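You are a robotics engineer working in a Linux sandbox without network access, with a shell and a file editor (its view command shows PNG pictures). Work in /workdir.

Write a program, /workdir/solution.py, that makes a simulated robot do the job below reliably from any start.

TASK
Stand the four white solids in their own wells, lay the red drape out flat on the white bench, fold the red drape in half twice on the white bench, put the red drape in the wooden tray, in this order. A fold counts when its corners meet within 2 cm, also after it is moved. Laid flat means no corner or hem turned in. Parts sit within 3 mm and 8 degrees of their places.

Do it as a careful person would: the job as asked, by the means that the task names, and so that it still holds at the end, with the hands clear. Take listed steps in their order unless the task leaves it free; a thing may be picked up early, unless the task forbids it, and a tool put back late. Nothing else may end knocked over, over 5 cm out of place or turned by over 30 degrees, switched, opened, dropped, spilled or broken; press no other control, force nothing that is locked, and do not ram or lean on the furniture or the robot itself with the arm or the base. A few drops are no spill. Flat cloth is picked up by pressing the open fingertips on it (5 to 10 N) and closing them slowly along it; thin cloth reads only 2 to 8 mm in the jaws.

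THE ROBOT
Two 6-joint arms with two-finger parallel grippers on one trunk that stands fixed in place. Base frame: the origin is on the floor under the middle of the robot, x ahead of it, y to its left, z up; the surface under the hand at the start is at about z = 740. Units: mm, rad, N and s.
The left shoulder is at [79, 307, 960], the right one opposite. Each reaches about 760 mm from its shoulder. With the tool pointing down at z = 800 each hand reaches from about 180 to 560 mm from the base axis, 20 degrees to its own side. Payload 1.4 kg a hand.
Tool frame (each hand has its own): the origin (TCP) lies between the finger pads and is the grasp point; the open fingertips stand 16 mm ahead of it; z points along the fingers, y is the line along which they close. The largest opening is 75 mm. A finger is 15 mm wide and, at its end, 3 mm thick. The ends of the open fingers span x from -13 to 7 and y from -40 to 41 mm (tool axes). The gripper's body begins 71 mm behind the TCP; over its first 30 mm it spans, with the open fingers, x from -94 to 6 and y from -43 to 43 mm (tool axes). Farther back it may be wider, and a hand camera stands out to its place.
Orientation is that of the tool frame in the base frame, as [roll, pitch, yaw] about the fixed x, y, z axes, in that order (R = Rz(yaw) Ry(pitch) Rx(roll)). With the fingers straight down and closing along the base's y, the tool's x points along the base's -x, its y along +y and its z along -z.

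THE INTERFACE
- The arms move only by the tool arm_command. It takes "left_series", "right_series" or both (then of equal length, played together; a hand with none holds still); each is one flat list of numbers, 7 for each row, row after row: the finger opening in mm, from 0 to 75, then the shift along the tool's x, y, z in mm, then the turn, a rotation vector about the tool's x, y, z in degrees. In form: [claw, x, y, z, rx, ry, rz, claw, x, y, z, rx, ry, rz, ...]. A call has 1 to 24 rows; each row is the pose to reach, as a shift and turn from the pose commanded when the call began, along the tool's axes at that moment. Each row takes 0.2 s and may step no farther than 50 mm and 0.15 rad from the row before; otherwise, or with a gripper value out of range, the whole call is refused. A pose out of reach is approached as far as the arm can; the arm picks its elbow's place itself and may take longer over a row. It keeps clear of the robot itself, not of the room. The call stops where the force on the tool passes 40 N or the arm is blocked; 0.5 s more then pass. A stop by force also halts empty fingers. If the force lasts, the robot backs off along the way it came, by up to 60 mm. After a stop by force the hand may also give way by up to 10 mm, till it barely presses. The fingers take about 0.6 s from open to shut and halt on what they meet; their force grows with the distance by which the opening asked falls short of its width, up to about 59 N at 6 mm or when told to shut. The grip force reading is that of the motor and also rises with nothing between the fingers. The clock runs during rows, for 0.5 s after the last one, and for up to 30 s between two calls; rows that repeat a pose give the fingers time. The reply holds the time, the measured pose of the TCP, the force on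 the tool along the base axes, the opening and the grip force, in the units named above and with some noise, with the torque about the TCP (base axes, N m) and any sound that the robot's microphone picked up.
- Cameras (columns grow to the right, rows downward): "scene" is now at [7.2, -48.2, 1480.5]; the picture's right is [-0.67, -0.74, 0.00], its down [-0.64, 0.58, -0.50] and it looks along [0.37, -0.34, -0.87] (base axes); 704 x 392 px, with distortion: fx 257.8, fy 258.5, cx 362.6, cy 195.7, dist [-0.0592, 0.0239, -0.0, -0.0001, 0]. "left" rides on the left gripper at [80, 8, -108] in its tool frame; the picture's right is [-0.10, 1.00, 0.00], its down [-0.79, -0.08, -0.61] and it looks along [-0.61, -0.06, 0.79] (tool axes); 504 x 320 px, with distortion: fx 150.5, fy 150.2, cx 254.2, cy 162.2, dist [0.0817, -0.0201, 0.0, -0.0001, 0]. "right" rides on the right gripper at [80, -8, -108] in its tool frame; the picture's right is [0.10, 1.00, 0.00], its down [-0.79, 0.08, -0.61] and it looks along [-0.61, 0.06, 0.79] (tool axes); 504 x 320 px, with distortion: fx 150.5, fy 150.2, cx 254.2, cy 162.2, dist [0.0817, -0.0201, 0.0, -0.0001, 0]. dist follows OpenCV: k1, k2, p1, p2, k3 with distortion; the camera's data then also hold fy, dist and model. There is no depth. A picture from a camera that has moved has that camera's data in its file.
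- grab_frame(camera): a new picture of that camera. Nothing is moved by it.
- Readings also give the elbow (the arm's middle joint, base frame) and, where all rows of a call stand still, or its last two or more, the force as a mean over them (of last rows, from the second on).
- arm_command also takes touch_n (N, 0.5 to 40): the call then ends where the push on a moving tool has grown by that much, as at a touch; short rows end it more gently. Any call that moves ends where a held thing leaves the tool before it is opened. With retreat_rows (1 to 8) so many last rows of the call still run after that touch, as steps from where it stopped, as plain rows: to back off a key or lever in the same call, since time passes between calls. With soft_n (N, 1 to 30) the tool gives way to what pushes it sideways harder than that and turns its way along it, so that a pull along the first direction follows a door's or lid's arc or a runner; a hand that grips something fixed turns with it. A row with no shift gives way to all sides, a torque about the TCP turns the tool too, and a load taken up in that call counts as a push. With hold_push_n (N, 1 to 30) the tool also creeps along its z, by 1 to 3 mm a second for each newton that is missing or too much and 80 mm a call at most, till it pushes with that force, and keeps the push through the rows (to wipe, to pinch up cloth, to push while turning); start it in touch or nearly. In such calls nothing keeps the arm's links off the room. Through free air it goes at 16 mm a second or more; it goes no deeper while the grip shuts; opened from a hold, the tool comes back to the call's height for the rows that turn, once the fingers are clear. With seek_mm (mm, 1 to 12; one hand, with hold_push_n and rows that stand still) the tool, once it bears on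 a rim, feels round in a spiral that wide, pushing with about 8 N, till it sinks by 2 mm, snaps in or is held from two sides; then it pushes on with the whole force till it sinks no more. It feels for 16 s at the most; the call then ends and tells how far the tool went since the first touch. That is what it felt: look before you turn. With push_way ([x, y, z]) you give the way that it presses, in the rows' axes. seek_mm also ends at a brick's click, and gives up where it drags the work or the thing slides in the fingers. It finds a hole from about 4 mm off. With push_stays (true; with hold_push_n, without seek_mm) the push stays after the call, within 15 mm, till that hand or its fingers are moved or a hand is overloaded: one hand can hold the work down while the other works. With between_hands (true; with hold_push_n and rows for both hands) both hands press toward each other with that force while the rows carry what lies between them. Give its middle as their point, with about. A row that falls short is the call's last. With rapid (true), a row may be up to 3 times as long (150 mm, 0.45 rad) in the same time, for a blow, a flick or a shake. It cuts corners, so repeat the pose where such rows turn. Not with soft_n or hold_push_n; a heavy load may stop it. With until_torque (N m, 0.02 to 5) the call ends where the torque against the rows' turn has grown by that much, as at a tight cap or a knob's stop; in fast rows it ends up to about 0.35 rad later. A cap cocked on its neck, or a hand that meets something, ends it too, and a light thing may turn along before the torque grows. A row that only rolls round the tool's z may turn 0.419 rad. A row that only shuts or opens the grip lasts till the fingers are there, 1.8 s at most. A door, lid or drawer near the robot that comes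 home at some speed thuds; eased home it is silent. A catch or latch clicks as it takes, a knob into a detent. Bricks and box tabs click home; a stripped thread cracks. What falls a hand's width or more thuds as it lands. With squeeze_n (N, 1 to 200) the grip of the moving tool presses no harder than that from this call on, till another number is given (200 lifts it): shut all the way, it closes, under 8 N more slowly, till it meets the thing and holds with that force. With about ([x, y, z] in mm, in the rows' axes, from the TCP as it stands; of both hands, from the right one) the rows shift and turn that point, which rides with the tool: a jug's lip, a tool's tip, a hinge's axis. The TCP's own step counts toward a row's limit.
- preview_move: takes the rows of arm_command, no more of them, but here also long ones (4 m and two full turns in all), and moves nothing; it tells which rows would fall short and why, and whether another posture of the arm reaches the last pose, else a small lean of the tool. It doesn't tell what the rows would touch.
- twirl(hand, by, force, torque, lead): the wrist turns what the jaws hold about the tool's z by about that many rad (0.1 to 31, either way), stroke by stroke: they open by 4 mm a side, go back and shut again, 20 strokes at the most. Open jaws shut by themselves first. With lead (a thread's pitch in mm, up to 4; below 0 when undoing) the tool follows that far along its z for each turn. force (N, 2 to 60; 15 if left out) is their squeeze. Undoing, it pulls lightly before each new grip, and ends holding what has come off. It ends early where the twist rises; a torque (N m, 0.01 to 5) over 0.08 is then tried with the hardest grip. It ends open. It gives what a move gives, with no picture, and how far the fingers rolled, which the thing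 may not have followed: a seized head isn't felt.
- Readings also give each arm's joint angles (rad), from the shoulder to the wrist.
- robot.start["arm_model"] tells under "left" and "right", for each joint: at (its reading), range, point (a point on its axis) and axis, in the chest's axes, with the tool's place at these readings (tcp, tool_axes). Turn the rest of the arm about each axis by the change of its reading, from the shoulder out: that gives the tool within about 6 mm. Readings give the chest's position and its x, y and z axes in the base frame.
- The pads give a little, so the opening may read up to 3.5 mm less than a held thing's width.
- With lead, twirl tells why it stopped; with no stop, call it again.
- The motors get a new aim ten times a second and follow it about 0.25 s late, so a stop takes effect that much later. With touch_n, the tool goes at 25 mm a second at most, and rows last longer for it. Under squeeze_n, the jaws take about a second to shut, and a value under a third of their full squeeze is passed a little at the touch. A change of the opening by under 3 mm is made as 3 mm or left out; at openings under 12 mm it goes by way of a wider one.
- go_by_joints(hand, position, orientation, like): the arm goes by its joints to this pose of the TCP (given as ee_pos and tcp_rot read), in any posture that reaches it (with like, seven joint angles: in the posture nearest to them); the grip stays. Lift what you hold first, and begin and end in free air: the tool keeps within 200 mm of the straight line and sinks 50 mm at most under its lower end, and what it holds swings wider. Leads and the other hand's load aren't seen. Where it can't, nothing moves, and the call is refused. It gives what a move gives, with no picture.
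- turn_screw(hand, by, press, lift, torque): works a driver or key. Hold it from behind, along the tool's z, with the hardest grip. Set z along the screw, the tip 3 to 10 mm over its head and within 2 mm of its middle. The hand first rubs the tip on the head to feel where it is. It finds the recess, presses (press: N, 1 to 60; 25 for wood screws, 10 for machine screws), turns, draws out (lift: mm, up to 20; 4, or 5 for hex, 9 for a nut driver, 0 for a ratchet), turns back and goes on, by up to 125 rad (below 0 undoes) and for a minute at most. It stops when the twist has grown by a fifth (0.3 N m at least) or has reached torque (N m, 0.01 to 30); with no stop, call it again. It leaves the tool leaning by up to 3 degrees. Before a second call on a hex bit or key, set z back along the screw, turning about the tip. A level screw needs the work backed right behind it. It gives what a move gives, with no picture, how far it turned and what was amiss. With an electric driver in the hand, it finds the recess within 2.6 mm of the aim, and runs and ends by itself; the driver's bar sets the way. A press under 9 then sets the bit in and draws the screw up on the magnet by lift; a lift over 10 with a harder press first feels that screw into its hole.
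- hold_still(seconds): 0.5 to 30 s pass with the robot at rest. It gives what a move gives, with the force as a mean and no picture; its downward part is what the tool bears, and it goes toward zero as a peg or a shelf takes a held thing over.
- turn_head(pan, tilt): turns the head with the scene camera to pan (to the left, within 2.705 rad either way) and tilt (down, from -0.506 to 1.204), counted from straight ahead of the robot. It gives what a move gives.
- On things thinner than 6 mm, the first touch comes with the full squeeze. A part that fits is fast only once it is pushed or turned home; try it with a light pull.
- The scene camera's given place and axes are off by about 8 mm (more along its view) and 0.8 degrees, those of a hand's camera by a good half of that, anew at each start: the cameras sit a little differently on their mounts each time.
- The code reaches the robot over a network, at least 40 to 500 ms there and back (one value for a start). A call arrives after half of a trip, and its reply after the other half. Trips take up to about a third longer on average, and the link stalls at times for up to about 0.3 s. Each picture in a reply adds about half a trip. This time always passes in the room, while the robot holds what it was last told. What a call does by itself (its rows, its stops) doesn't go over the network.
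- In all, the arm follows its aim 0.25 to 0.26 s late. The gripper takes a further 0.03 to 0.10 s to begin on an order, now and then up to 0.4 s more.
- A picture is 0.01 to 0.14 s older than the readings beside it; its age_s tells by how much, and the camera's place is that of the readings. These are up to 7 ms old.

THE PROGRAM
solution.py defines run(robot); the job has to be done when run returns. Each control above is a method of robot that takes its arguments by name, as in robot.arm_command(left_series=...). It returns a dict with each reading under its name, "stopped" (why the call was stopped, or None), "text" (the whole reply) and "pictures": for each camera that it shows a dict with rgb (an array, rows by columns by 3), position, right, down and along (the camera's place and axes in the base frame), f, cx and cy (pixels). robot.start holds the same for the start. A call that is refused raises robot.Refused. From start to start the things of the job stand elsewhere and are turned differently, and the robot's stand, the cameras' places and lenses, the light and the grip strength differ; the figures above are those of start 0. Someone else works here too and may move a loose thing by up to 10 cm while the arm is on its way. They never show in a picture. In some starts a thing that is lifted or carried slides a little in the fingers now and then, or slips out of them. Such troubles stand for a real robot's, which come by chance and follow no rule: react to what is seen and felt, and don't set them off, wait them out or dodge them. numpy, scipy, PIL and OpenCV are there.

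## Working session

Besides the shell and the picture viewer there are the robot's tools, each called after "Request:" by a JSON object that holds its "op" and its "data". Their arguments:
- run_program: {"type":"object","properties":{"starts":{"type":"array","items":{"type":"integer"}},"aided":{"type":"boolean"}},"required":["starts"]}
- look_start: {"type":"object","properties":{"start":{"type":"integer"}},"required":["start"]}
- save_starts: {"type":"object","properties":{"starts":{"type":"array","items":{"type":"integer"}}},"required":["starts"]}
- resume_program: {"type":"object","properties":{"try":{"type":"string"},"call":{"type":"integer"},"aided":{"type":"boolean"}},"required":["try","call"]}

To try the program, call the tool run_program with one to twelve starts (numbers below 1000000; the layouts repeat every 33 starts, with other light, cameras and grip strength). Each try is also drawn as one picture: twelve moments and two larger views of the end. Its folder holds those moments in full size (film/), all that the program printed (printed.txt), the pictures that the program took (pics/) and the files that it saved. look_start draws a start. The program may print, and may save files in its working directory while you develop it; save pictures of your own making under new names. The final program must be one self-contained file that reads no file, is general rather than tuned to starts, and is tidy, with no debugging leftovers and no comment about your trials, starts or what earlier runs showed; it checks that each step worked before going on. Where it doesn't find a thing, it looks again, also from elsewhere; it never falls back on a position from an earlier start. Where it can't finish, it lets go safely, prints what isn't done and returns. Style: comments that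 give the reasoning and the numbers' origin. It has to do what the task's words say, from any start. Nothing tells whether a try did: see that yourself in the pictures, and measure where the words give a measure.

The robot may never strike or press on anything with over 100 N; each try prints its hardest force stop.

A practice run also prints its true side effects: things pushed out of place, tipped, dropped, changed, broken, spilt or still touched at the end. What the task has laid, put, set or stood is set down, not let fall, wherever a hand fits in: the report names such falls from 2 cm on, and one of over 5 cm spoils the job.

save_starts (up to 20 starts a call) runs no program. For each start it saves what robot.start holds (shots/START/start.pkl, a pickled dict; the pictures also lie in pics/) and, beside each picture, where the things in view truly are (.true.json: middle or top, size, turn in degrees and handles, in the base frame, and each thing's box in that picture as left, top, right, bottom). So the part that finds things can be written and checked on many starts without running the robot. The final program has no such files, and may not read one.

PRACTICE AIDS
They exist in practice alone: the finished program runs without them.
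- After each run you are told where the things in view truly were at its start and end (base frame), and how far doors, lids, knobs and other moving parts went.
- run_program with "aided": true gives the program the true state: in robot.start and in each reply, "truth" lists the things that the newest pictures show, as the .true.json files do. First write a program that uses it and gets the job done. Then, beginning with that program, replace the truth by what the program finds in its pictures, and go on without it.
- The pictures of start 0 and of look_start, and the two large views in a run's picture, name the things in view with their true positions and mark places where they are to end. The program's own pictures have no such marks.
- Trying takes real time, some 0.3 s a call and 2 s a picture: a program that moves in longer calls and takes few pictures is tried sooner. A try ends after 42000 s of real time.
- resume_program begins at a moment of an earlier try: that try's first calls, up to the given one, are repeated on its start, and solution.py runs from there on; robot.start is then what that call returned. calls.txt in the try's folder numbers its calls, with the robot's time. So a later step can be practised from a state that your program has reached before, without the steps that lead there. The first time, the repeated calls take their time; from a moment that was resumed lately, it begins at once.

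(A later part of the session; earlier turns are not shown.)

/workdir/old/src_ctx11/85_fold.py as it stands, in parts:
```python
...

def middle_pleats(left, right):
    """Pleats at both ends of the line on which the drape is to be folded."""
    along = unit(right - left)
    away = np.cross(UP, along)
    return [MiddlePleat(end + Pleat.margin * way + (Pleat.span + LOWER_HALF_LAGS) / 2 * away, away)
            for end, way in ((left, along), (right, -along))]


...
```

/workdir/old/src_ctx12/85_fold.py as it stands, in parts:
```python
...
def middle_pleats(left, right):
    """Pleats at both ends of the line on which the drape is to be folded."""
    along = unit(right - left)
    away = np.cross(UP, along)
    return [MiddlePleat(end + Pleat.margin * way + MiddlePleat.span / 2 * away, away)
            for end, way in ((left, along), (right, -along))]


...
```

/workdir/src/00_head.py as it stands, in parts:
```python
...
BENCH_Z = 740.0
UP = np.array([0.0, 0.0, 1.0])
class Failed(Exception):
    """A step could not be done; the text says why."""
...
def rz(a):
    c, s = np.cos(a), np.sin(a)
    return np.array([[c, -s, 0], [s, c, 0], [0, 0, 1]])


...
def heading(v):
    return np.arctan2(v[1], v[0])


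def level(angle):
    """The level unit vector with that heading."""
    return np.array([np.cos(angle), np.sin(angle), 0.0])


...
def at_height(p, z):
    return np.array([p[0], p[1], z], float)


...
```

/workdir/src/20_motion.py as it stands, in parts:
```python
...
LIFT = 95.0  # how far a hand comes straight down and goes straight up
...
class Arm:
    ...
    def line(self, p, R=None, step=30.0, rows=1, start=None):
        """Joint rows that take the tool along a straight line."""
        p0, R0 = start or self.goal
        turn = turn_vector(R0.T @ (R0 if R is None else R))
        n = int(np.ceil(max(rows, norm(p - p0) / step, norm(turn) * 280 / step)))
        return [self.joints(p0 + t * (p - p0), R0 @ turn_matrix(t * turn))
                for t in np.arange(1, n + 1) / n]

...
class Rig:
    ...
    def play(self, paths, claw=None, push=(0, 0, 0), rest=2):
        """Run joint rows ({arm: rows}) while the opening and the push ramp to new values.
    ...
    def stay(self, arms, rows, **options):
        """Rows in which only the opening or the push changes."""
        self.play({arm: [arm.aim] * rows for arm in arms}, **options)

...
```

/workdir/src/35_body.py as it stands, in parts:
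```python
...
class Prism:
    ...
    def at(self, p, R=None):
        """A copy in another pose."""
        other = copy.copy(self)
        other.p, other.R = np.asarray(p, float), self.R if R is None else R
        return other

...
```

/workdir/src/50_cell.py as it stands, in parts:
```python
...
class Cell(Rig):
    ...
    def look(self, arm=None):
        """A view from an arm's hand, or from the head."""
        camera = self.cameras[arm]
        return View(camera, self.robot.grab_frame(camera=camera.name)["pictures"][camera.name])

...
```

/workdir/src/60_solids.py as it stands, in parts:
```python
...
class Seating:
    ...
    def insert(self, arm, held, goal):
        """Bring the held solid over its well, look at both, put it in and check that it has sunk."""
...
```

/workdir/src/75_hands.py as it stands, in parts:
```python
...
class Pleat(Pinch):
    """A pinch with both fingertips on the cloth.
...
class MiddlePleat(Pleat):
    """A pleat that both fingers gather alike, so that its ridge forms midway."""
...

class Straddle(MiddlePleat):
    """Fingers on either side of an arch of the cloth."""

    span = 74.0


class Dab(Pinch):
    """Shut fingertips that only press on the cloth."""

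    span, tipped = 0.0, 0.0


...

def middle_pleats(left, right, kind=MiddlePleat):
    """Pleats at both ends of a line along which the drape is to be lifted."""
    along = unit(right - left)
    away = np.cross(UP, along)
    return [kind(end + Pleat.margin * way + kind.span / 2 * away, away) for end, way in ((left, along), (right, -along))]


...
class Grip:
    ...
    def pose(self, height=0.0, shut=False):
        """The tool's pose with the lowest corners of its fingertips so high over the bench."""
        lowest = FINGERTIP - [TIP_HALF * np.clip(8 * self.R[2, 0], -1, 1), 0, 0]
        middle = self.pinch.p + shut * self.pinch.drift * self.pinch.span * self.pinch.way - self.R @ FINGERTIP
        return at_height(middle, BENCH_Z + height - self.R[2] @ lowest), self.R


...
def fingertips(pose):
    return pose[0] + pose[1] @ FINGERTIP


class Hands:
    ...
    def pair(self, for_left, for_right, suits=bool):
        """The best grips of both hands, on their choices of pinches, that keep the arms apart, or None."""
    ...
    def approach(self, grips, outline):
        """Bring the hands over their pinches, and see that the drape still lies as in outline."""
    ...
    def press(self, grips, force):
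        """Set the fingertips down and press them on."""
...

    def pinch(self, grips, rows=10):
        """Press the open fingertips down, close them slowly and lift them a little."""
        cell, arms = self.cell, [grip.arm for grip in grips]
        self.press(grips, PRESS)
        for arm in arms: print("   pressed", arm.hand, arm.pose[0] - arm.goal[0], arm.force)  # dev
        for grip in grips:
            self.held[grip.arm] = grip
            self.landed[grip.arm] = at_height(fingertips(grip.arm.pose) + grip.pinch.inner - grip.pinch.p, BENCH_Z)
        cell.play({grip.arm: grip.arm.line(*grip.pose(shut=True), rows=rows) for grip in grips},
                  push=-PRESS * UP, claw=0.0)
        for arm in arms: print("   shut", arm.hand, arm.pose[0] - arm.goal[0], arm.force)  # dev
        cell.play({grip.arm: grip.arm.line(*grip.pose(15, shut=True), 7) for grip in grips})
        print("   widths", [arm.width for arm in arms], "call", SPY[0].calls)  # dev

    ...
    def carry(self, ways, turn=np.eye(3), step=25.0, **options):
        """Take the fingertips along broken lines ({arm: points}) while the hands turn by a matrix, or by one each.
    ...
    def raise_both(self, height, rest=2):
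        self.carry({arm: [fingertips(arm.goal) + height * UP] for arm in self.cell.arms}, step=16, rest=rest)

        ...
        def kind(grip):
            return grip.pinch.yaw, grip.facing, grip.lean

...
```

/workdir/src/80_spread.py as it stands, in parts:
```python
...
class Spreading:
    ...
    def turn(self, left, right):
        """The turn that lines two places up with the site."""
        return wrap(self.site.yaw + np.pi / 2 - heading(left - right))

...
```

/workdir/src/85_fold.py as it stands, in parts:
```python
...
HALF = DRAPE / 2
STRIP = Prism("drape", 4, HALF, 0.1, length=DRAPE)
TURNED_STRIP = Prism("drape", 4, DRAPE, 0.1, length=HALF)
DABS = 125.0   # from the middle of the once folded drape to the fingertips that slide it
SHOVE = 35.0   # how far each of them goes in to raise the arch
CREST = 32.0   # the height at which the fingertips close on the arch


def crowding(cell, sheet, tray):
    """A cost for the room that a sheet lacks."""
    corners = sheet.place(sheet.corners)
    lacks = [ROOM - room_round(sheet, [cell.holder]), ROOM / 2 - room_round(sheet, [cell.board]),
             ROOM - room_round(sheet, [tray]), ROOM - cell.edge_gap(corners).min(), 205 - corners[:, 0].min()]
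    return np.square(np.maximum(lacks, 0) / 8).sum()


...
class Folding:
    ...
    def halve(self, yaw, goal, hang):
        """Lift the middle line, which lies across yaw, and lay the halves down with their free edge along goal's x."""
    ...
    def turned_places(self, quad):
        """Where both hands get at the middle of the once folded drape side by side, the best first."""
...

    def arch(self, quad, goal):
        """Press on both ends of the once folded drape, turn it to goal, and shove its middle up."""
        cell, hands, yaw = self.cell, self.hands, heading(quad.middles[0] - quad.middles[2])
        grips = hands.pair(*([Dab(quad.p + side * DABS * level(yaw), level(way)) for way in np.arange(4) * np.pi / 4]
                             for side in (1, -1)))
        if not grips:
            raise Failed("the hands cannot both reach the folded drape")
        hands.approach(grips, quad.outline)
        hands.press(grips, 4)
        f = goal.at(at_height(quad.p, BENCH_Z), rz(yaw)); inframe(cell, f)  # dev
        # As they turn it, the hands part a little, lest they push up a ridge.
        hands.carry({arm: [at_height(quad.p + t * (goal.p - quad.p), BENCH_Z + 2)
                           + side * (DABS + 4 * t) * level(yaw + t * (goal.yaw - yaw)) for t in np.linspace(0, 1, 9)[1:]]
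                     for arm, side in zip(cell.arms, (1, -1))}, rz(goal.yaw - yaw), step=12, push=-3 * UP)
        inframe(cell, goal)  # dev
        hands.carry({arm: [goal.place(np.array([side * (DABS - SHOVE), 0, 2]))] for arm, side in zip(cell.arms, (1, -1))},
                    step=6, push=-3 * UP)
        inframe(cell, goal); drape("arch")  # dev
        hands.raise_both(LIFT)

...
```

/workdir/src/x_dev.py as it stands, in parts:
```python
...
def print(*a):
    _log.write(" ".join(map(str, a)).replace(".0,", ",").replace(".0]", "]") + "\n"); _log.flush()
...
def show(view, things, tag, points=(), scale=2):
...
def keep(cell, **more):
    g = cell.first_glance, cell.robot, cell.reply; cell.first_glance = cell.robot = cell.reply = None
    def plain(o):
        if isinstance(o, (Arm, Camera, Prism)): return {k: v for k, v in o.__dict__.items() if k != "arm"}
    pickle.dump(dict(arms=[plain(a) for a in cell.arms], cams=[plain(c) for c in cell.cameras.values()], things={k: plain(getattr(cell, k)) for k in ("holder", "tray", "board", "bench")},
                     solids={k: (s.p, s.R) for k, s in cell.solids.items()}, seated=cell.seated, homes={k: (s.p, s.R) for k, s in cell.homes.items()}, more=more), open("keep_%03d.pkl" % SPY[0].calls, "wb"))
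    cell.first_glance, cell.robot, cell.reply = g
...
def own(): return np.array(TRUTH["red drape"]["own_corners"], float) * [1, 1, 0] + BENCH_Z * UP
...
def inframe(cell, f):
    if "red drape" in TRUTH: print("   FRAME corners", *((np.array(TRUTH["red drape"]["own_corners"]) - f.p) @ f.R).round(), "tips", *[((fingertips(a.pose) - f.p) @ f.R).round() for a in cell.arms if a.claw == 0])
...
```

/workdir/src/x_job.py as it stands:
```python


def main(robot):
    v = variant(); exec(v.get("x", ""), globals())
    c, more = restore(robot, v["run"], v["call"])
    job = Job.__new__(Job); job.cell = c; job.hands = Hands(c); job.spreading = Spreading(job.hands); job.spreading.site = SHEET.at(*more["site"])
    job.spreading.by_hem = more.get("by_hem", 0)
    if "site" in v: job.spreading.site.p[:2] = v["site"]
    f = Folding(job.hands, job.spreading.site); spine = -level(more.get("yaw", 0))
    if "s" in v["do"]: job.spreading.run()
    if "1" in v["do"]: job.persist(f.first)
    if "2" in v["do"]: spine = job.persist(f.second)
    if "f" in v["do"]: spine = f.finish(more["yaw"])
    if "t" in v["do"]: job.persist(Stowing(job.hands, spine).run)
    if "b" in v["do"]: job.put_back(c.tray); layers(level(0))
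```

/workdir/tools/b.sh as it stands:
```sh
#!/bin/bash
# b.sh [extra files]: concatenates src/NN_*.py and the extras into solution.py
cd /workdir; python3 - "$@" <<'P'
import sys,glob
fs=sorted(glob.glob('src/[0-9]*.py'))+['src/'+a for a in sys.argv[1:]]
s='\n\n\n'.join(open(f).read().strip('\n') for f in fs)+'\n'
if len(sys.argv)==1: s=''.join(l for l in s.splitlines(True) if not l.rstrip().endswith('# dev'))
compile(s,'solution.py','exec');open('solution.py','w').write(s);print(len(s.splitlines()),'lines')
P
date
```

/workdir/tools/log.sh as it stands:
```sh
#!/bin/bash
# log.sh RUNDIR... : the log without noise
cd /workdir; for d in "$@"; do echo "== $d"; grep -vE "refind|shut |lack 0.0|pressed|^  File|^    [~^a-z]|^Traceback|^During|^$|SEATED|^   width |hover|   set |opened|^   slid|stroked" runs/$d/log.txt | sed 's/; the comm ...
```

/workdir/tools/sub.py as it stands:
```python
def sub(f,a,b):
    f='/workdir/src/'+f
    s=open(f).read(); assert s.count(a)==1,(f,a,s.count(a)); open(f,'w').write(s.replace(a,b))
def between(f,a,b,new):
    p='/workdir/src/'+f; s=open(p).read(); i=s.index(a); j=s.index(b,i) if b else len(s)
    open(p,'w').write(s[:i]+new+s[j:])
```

```bash
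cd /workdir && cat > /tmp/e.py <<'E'
import sys; sys.path.insert(0,'tools')
from sub import *
between('75_hands.py','class Straddle','class Dab(','')
sub('75_hands.py','def middle_pleats(left, right, kind=MiddlePleat):','def middle_pleats(left, right):')
sub('75_hands.py','''    return [kind(end + Pleat.margin * way + kind.span / 2 * away, away) for end, way in ((left, along), (right, -along))]''','''    return [MiddlePleat(end + Pleat.margin * way + MiddlePleat.span / 2 * away, away)
            for end, way in ((left, along), (right, -along))]''')
between('85_fold.py','DABS = ','\n\ndef crowding','''DABS = 125.0  # from the middle of the once folded drape to the fingertips that slide it
FORCE, PRE = 3.0, 0
''')
between('85_fold.py','    def arch(',None,'''    def turn(self, quad, goal):
        """Press on both ends of the once folded drape and slide it round to goal."""
        cell, hands, yaw = self.cell, self.hands, heading(quad.middles[0] - quad.middles[2])
        grips = hands.pair(*([Dab(quad.p + side * DABS * level(yaw), level(way)) for way in np.arange(4) * np.pi / 4]
                             for side in (1, -1)))
        if not grips:
            raise Failed("the hands cannot both reach the folded drape")
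        hands.approach(grips, quad.outline)
        hands.press(grips, 3)
        # The hands part a little, lest they push up a ridge.
        hands.carry({arm: [at_height(quad.p + t * (goal.p - quad.p), BENCH_Z + 2)
                           + side * (DABS + 4 * t) * level(yaw + t * (goal.yaw - yaw)) for t in np.linspace(0, 1, 9)[1:]]
                     for arm, side in zip(cell.arms, (1, -1))}, rz(goal.yaw - yaw), step=12, push=-2 * UP)
        hands.raise_both(LIFT)

    def second(self):
        quad = self.quad(self.site.yaw)
        goal = next(self.turned_places(quad), None)
        if not goal:
            raise Failed("there is no room for the second fold")
        print("   turned", goal.p[:2], round(np.degrees(goal.yaw)))  # dev
        self.turn(quad, goal)
        keep(self.cell, site=(self.site.p, self.site.R), yaw=goal.yaw)  # dev
        return self.finish(goal.yaw)

    def gather(self, quad):
        """Pleat the middle line of a quad; gives the yaw across it."""
        cell, hands = self.cell, self.hands
        grips = hands.pair(*zip(middle_pleats(*quad.middles[::2])))
        if not grips:
            raise Failed("the middle of the drape is out of reach")
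        way = grips[0].pinch.way
        f = STRIP.at(at_height(quad.p, BENCH_Z), rz(heading(way))); inframe(cell, f)  # dev
        def log(tag): show(cell.look(), [], tag); print("  ", tag, *((own() - f.p) @ f.R)[:, :2].round(), "tips", *[((fingertips(a.pose) - f.p) @ f.R).round(1) for a in cell.arms], [a.width for a in cell.arms])  # dev
        hands.approach(grips, quad.outline)
        hands.press_exactly(grips, FORCE)
        log("press")  # dev
        if PRE:
            cell.stay(cell.arms, 6, push=-FORCE * UP, claw=20.0)
            log("part")  # dev
            cell.stay(cell.arms, 6, push=-FORCE * UP, claw=MiddlePleat.span)
            log("drawn")  # dev
        cell.stay(cell.arms, 10, push=-FORCE * UP, claw=0.0)
        log("shut")  # dev
        hands.held = {grip.arm: grip for grip in grips}
        cell.play({grip.arm: grip.arm.line(*grip.pose(15), 7) for grip in grips})
        log("lift")  # dev
        return heading(way)

    def finish(self, yaw):
        quad = self.quad(yaw)
        yaw = max(yaw, 0.6)  # the new fold is to face the tray as far as the arms allow
        self.halve(self.gather(quad), STRIP.at(at_height(quad.p + 15 * level(yaw), BENCH_Z), rz(yaw)), HALF - 22)
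        return -level(yaw)
''')
sub('75_hands.py','''    def pinch(self, grips''','''    def press_exactly(self, grips, force):
        """Press, and step again till the fingertips stand right along the line on which they close."""
        self.press(grips, force)
        aims = {grip: grip.pose()[0] for grip in grips}
        for _ in range(4):
            misses = {grip: (grip.pinch.p - fingertips(grip.arm.pose)) @ grip.pinch.way for grip in grips}
            print("   misses", np.array(list(misses.values())))  # dev
            off = [grip for grip in grips if abs(misses[grip]) > 2]
            if not off:
                return
            for grip in off:
                aims[grip] += 0.8 * misses[grip] * grip.pinch.way
            self.cell.play({grip.arm: grip.arm.line(grip.arm.goal[0] + 14 * UP, rows=2) for grip in off}, rest=0)
            self.cell.play({grip.arm: grip.arm.line(aims[grip] + 8 * UP, rows=2) for grip in off}, rest=0)
            self.cell.play({grip.arm: grip.arm.line(aims[grip], rows=4) for grip in off}, push=-force * UP)

    def pinch(self, grips''')
E
python3 /tmp/e.py; cat > /tmp/variants <<'E'
run="091_start5",call=192,do="2"
E
tools/b.sh x_dev.py x_job.py
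```

```text
3068 lines
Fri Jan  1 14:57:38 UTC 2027
```

Request:
{"op": "resume_program", "data": {"try": "091_start5", "call": 192, "aided": true}}

```text
start 5: the program ran to its end; ended at 471 s after 43 calls; force stops 1, the hardest at 40 N; side effects: drape tray was pushed out of place; picture: runs/099_start5/film.png
truly, at the start (base frame, mm): wooden holder middle [525.0, 409.0, 752.0], turned 157.0 degrees; white cube middle [226.0, 429.0, 770.0], turned -84.0 degrees; white cylinder middle [306.0, 437.0, 783.0], turned -84.0 degrees; white six-sided prism middle [318.0, 531.0, 779.0], turned -72.0 degrees; white ball middle [217.0, 512.0, 774.0], turned -84.0 degrees; red drape middle [380.0, 161.0, 762.0], its own corners [[400.0, 188.0, 740.0], [295.0, 250.0, 741.0], [379.0, 95.0, 741.0], [499.0, 101.0, 743.0]], 23% lying open; white bench top [496.0, 140.0, 740.0], turned 90.0 degrees; drape tray top [319.0, -105.0, 745.0], turned -96.0 degrees; wooden tray middle [319.0, -105.0, 754.0], turned -96.0 degrees; parts board middle [261.0, 475.0, 747.0], turned -84.0 degrees
truly, at the end (base frame, mm): wooden holder middle [525.0, 409.0, 752.0], turned 157.0 degrees; white cube middle [226.0, 429.0, 770.0], turned -84.0 degrees; white cylinder middle [306.0, 437.0, 783.0], turned -84.0 degrees; white six-sided prism middle [318.0, 531.0, 779.0], turned -72.0 degrees; white ball middle [217.0, 512.0, 774.0], turned -84.0 degrees; red drape middle [426.0, 104.0, 748.0], its own corners [[553.0, 148.0, 741.0], [555.0, 52.0, 741.0], [550.0, 52.0, 741.0], [490.0, 121.0, 740.0]], 29% lying open; white bench top [496.0, 140.0, 740.0], turned 90.0 degrees; drape tray top [320.0, -306.0, 745.0], turned -95.0 degrees; parts board middle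 [261.0, 475.0, 747.0], turned -84.0 degrees
```

```bash
cd /workdir; tools/log.sh $(ls runs | tail -1); ls runs/$(ls runs | tail -1) | grep keep
```

```text
== 099_start5
VARIANT run="091_start5",call=192,do="2"
 quad [394 116] len [192 396 189 394] blunt [12 2 3 4] waves [4 2 0 1] area 0.478
 turned [420 76] 20
 ag 0.99 left [382 240] [-0 0] 0.44 Dab
 ag 1.00 right [406 -8] [45 0] 0.45 Dab
 quad [418 79] len [398 194 395 192 ] blunt [-1 4 3 9] waves [2 1 1 4 ] area 0.487
 FRAME corners [199 -93 1] [181 -97 1] [-196 -97 2] [-194 -90 1] tips [-253 558 247] [-651 -323 225]
 ag 1.00 left [406 163] [-66 15] 0.41 MiddlePleat
 ag 0.98 right [473 16] [-66 -20] 0.36 MiddlePleat
 misses [3 1]
 misses [1 1]
 press [200 -91] [180 -95] [-196 -91] [-195 -87] tips [-1 84 0] [-1 -82 1] [47.7, 48]
 lift [195 -85] [177 -96] [-179 -91] [-186 -84] tips [1 76 20] [0 -80 19] [4, 1]
 stretch 185 169
 FRAME corners [168 -29 1] [148 -85 33] [146 -85 15] [93 -10 1] tips [158 83 200] [148 -86 200]
 FRAME corners [135 -20 2] [82 -100 1] [78 -99 1] [67 -6 0] tips [-90 80 26] [-84 -84 21]
 quad [406 128] len [193 185 267 72] blunt [12 1 6 5] waves [4 5 107 7] area 0.270
DRAPE folded open 0.29 top 784 call 235 real 752
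 FRAME corners [135 -20 1] [82 -100 1] [78 -97 1] [67 -6 0] tips
GAPS2 [67 -13 1] [15 -94 1] [11 -91 1] worst 96 xy 96
real 752
keep_204.pkl
keep_235.pkl
```

```bash
cd /workdir; ls; wc -l src/*
```

```text
old
pics
runs
shots
solution.py
src
start0
tools
v
    79 src/00_head.py
   124 src/10_kin.py
   311 src/20_motion.py
   150 src/30_view.py
   189 src/35_body.py
   117 src/40_calib.py
   164 src/45_find_solids.py
   288 src/50_cell.py
   314 src/60_solids.py
    86 src/65_room.py
   153 src/70_see_drape.py
   460 src/75_hands.py
   184 src/80_spread.py
   140 src/85_fold.py
   105 src/88_stow.py
    79 src/90_job.py
    78 src/x_dev.py
     8 src/x_drape.py
     7 src/x_full.py
    15 src/x_job.py
     6 src/x_run.py
  3057 total
```

```bash
cd /workdir; cat src/85_fold.py
```

```text
# --------------------------------------------------------- folding the drape

HALF = DRAPE / 2
STRIP = Prism("drape", 4, HALF, 0.1, length=DRAPE)
TURNED_STRIP = Prism("drape", 4, DRAPE, 0.1, length=HALF)
DABS = 125.0  # from the middle of the once folded drape to the fingertips that slide it
FORCE, PRE = 3.0, 0


def crowding(cell, sheet, tray):
    """A cost for the room that a sheet lacks."""
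    corners = sheet.place(sheet.corners)
    lacks = [ROOM - room_round(sheet, [cell.holder]), ROOM / 2 - room_round(sheet, [cell.board]),
             ROOM - room_round(sheet, [tray]), ROOM - cell.edge_gap(corners).min(), 205 - corners[:, 0].min()]
    return np.square(np.maximum(lacks, 0) / 8).sum()


def tilted(toward, degrees):
    """The turn that takes the top of an upright hand that way."""
    return turn_matrix(np.radians(degrees) * np.cross(UP, toward))


def side_middles(sheet):
    return sheet.p + np.outer((1, -1), sheet.depths[0] * sheet.R[:, 1])


class Folding:
    """The third step: two folds.

    Each time, both hands lift the middle line. The halves fall together by their weight, and
    are drawn onto the bench as one. The corners are never pinched, so they stay flat.
    """

    def __init__(self, hands, site):
        self.cell, self.hands, self.site = hands.cell, hands, site

    def quad(self, yaw):
        return Quad(Outline(self.cell.glance()), yaw)

    def halve(self, yaw, goal, hang):
        """Lift the middle line, which lies across yaw, and lay the halves down with their free edge along goal's x."""
        cell, hands = self.cell, self.hands
        span = norm(fingertips(cell.left.goal) - fingertips(cell.right.goal))
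        hands.raise_both(120, rest=0)
        hands.carry(hands.abreast(goal, span, (150, hang + 28)), rz(goal.yaw - yaw), step=20)
        span = hands.stretch(span + 30)
        cell.stay(cell.arms, 3)
        inframe(cell, goal)  # dev
        # The descent begins shallow, so that a corner that hangs ahead is brushed back, not run over.
        hands.carry(hands.abreast(goal, span, (138, hang + 8), (55, hang - 22), (120 - hang, 42), (93 - hang, 20)),
                    tilted(-goal.R[:, 0], 45), step=16)
        inframe(cell, goal)  # dev
        hands.release(-goal.R[:, 0], 24, np.outer((-20, -45), goal.R[:, 0]) + 12 * UP)
        quad = self.quad(goal.yaw)
        show(quad.outline.view, [], "folded"); drape("folded"); inframe(cell, goal); gaps(1 + int(span < HALF), goal.R); keep(cell, site=(self.site.p, self.site.R), yaw=goal.yaw)  # dev
        return quad

    def first(self):
        cell, quad = self.cell, self.quad(self.site.yaw)
        strips = [STRIP.at([x, self.site.p[1] + y, BENCH_Z], self.site.R)
                  for x, y in itertools.product(range(410, 451, 10), range(-100, 101, 10))]
        goal = min(strips, key=lambda strip: (
            crowding(cell, strip, cell.tray) + (strip.p[1] / 200) ** 2 + (strip.p[0] - 420) ** 2 / 900))
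        grips = self.hands.pair(*zip(middle_pleats(*quad.middles[::2])))
        if not grips:
            raise Failed("the middle of the drape is out of reach")
        f = goal.at(at_height(quad.p, BENCH_Z), rz(heading(grips[0].pinch.way))); inframe(cell, f)  # dev
        self.hands.take(grips, quad.outline)
        show(cell.look(), [], "got"); inframe(cell, f)  # dev
        self.halve(heading(grips[0].pinch.way), goal, HALF - 22)

    def turned_places(self, quad):
        """Where both hands get at the middle of the once folded drape side by side, the best first."""
        def cost(sheet):
            halfway = sheet.at((sheet.p + quad.p) / 2, rz((sheet.yaw + heading(quad.out[0])) / 2))
            return (sum(crowding(self.cell, place, self.cell.tray) for place in (sheet, halfway))
                    + np.square([norm(sheet.p - quad.p) / 80, (sheet.yaw - 0.5) / 0.25, max(0, sheet.p[1] - 40) / 70]).sum())

        places = [TURNED_STRIP.at([x, quad.p[1] + y, BENCH_Z], rz(np.radians(yaw))) for x, y, yaw in itertools.product(
            range(380, 461, 20), range(-120, 121, 20), range(0, 46, 5))]
        for sheet in sorted(places, key=cost)[:200]:
            # It comes to lie a little off its aim.
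            if all(self.hands.pair(*zip(middle_pleats(*side_middles(sheet.at(sheet.p + shift, rz(sheet.yaw + 0.1))))))
                   for shift in ([12, -12, 0], [12, 12, 0])):
                yield sheet

    def turn(self, quad, goal):
        """Press on both ends of the once folded drape and slide it round to goal."""
        cell, hands, yaw = self.cell, self.hands, heading(quad.middles[0] - quad.middles[2])
        grips = hands.pair(*([Dab(quad.p + side * DABS * level(yaw), level(way)) for way in np.arange(4) * np.pi / 4]
                             for side in (1, -1)))
        if not grips:
            raise Failed("the hands cannot both reach the folded drape")
        hands.approach(grips, quad.outline)
        hands.press(grips, 3)
        # The hands part a little, lest they push up a ridge.
        hands.carry({arm: [at_height(quad.p + t * (goal.p - quad.p), BENCH_Z + 2)
                           + side * (DABS + 4 * t) * level(yaw + t * (goal.yaw - yaw)) for t in np.linspace(0, 1, 9)[1:]]
                     for arm, side in zip(cell.arms, (1, -1))}, rz(goal.yaw - yaw), step=12, push=-2 * UP)
        hands.raise_both(LIFT)

    def second(self):
        quad = self.quad(self.site.yaw)
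        goal = next(self.turned_places(quad), None)
        if not goal:
            raise Failed("there is no room for the second fold")
        print("   turned", goal.p[:2], round(np.degrees(goal.yaw)))  # dev
        self.turn(quad, goal)
        keep(self.cell, site=(self.site.p, self.site.R), yaw=goal.yaw)  # dev
        return self.finish(goal.yaw)

    def gather(self, quad):
        """Pleat the middle line of a quad; gives the yaw across it."""
        cell, hands = self.cell, self.hands
        grips = hands.pair(*zip(middle_pleats(*quad.middles[::2])))
        if not grips:
            raise Failed("the middle of the drape is out of reach")
        way = grips[0].pinch.way
        f = STRIP.at(at_height(quad.p, BENCH_Z), rz(heading(way))); inframe(cell, f)  # dev
        def log(tag): show(cell.look(), [], tag); print("  ", tag, *((own() - f.p) @ f.R)[:, :2].round(), "tips", *[((fingertips(a.pose) - f.p) @ f.R).round(1) for a in cell.arms], [a.width for a in cell.arms])  # dev
        hands.approach(grips, quad.outline)
        hands.press_exactly(grips, FORCE)
        log("press")  # dev
        if PRE:
            cell.stay(cell.arms, 6, push=-FORCE * UP, claw=20.0)
            log("part")  # dev
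            cell.stay(cell.arms, 6, push=-FORCE * UP, claw=MiddlePleat.span)
            log("drawn")  # dev
        cell.stay(cell.arms, 10, push=-FORCE * UP, claw=0.0)
        log("shut")  # dev
        hands.held = {grip.arm: grip for grip in grips}
        cell.play({grip.arm: grip.arm.line(*grip.pose(15), 7) for grip in grips})
        log("lift")  # dev
        return heading(way)

    def finish(self, yaw):
        quad = self.quad(yaw)
        yaw = max(yaw, 0.6)  # the new fold is to face the tray as far as the arms allow
        self.halve(self.gather(quad), STRIP.at(at_height(quad.p + 15 * level(yaw), BENCH_Z), rz(yaw)), HALF - 22)
        return -level(yaw)
```

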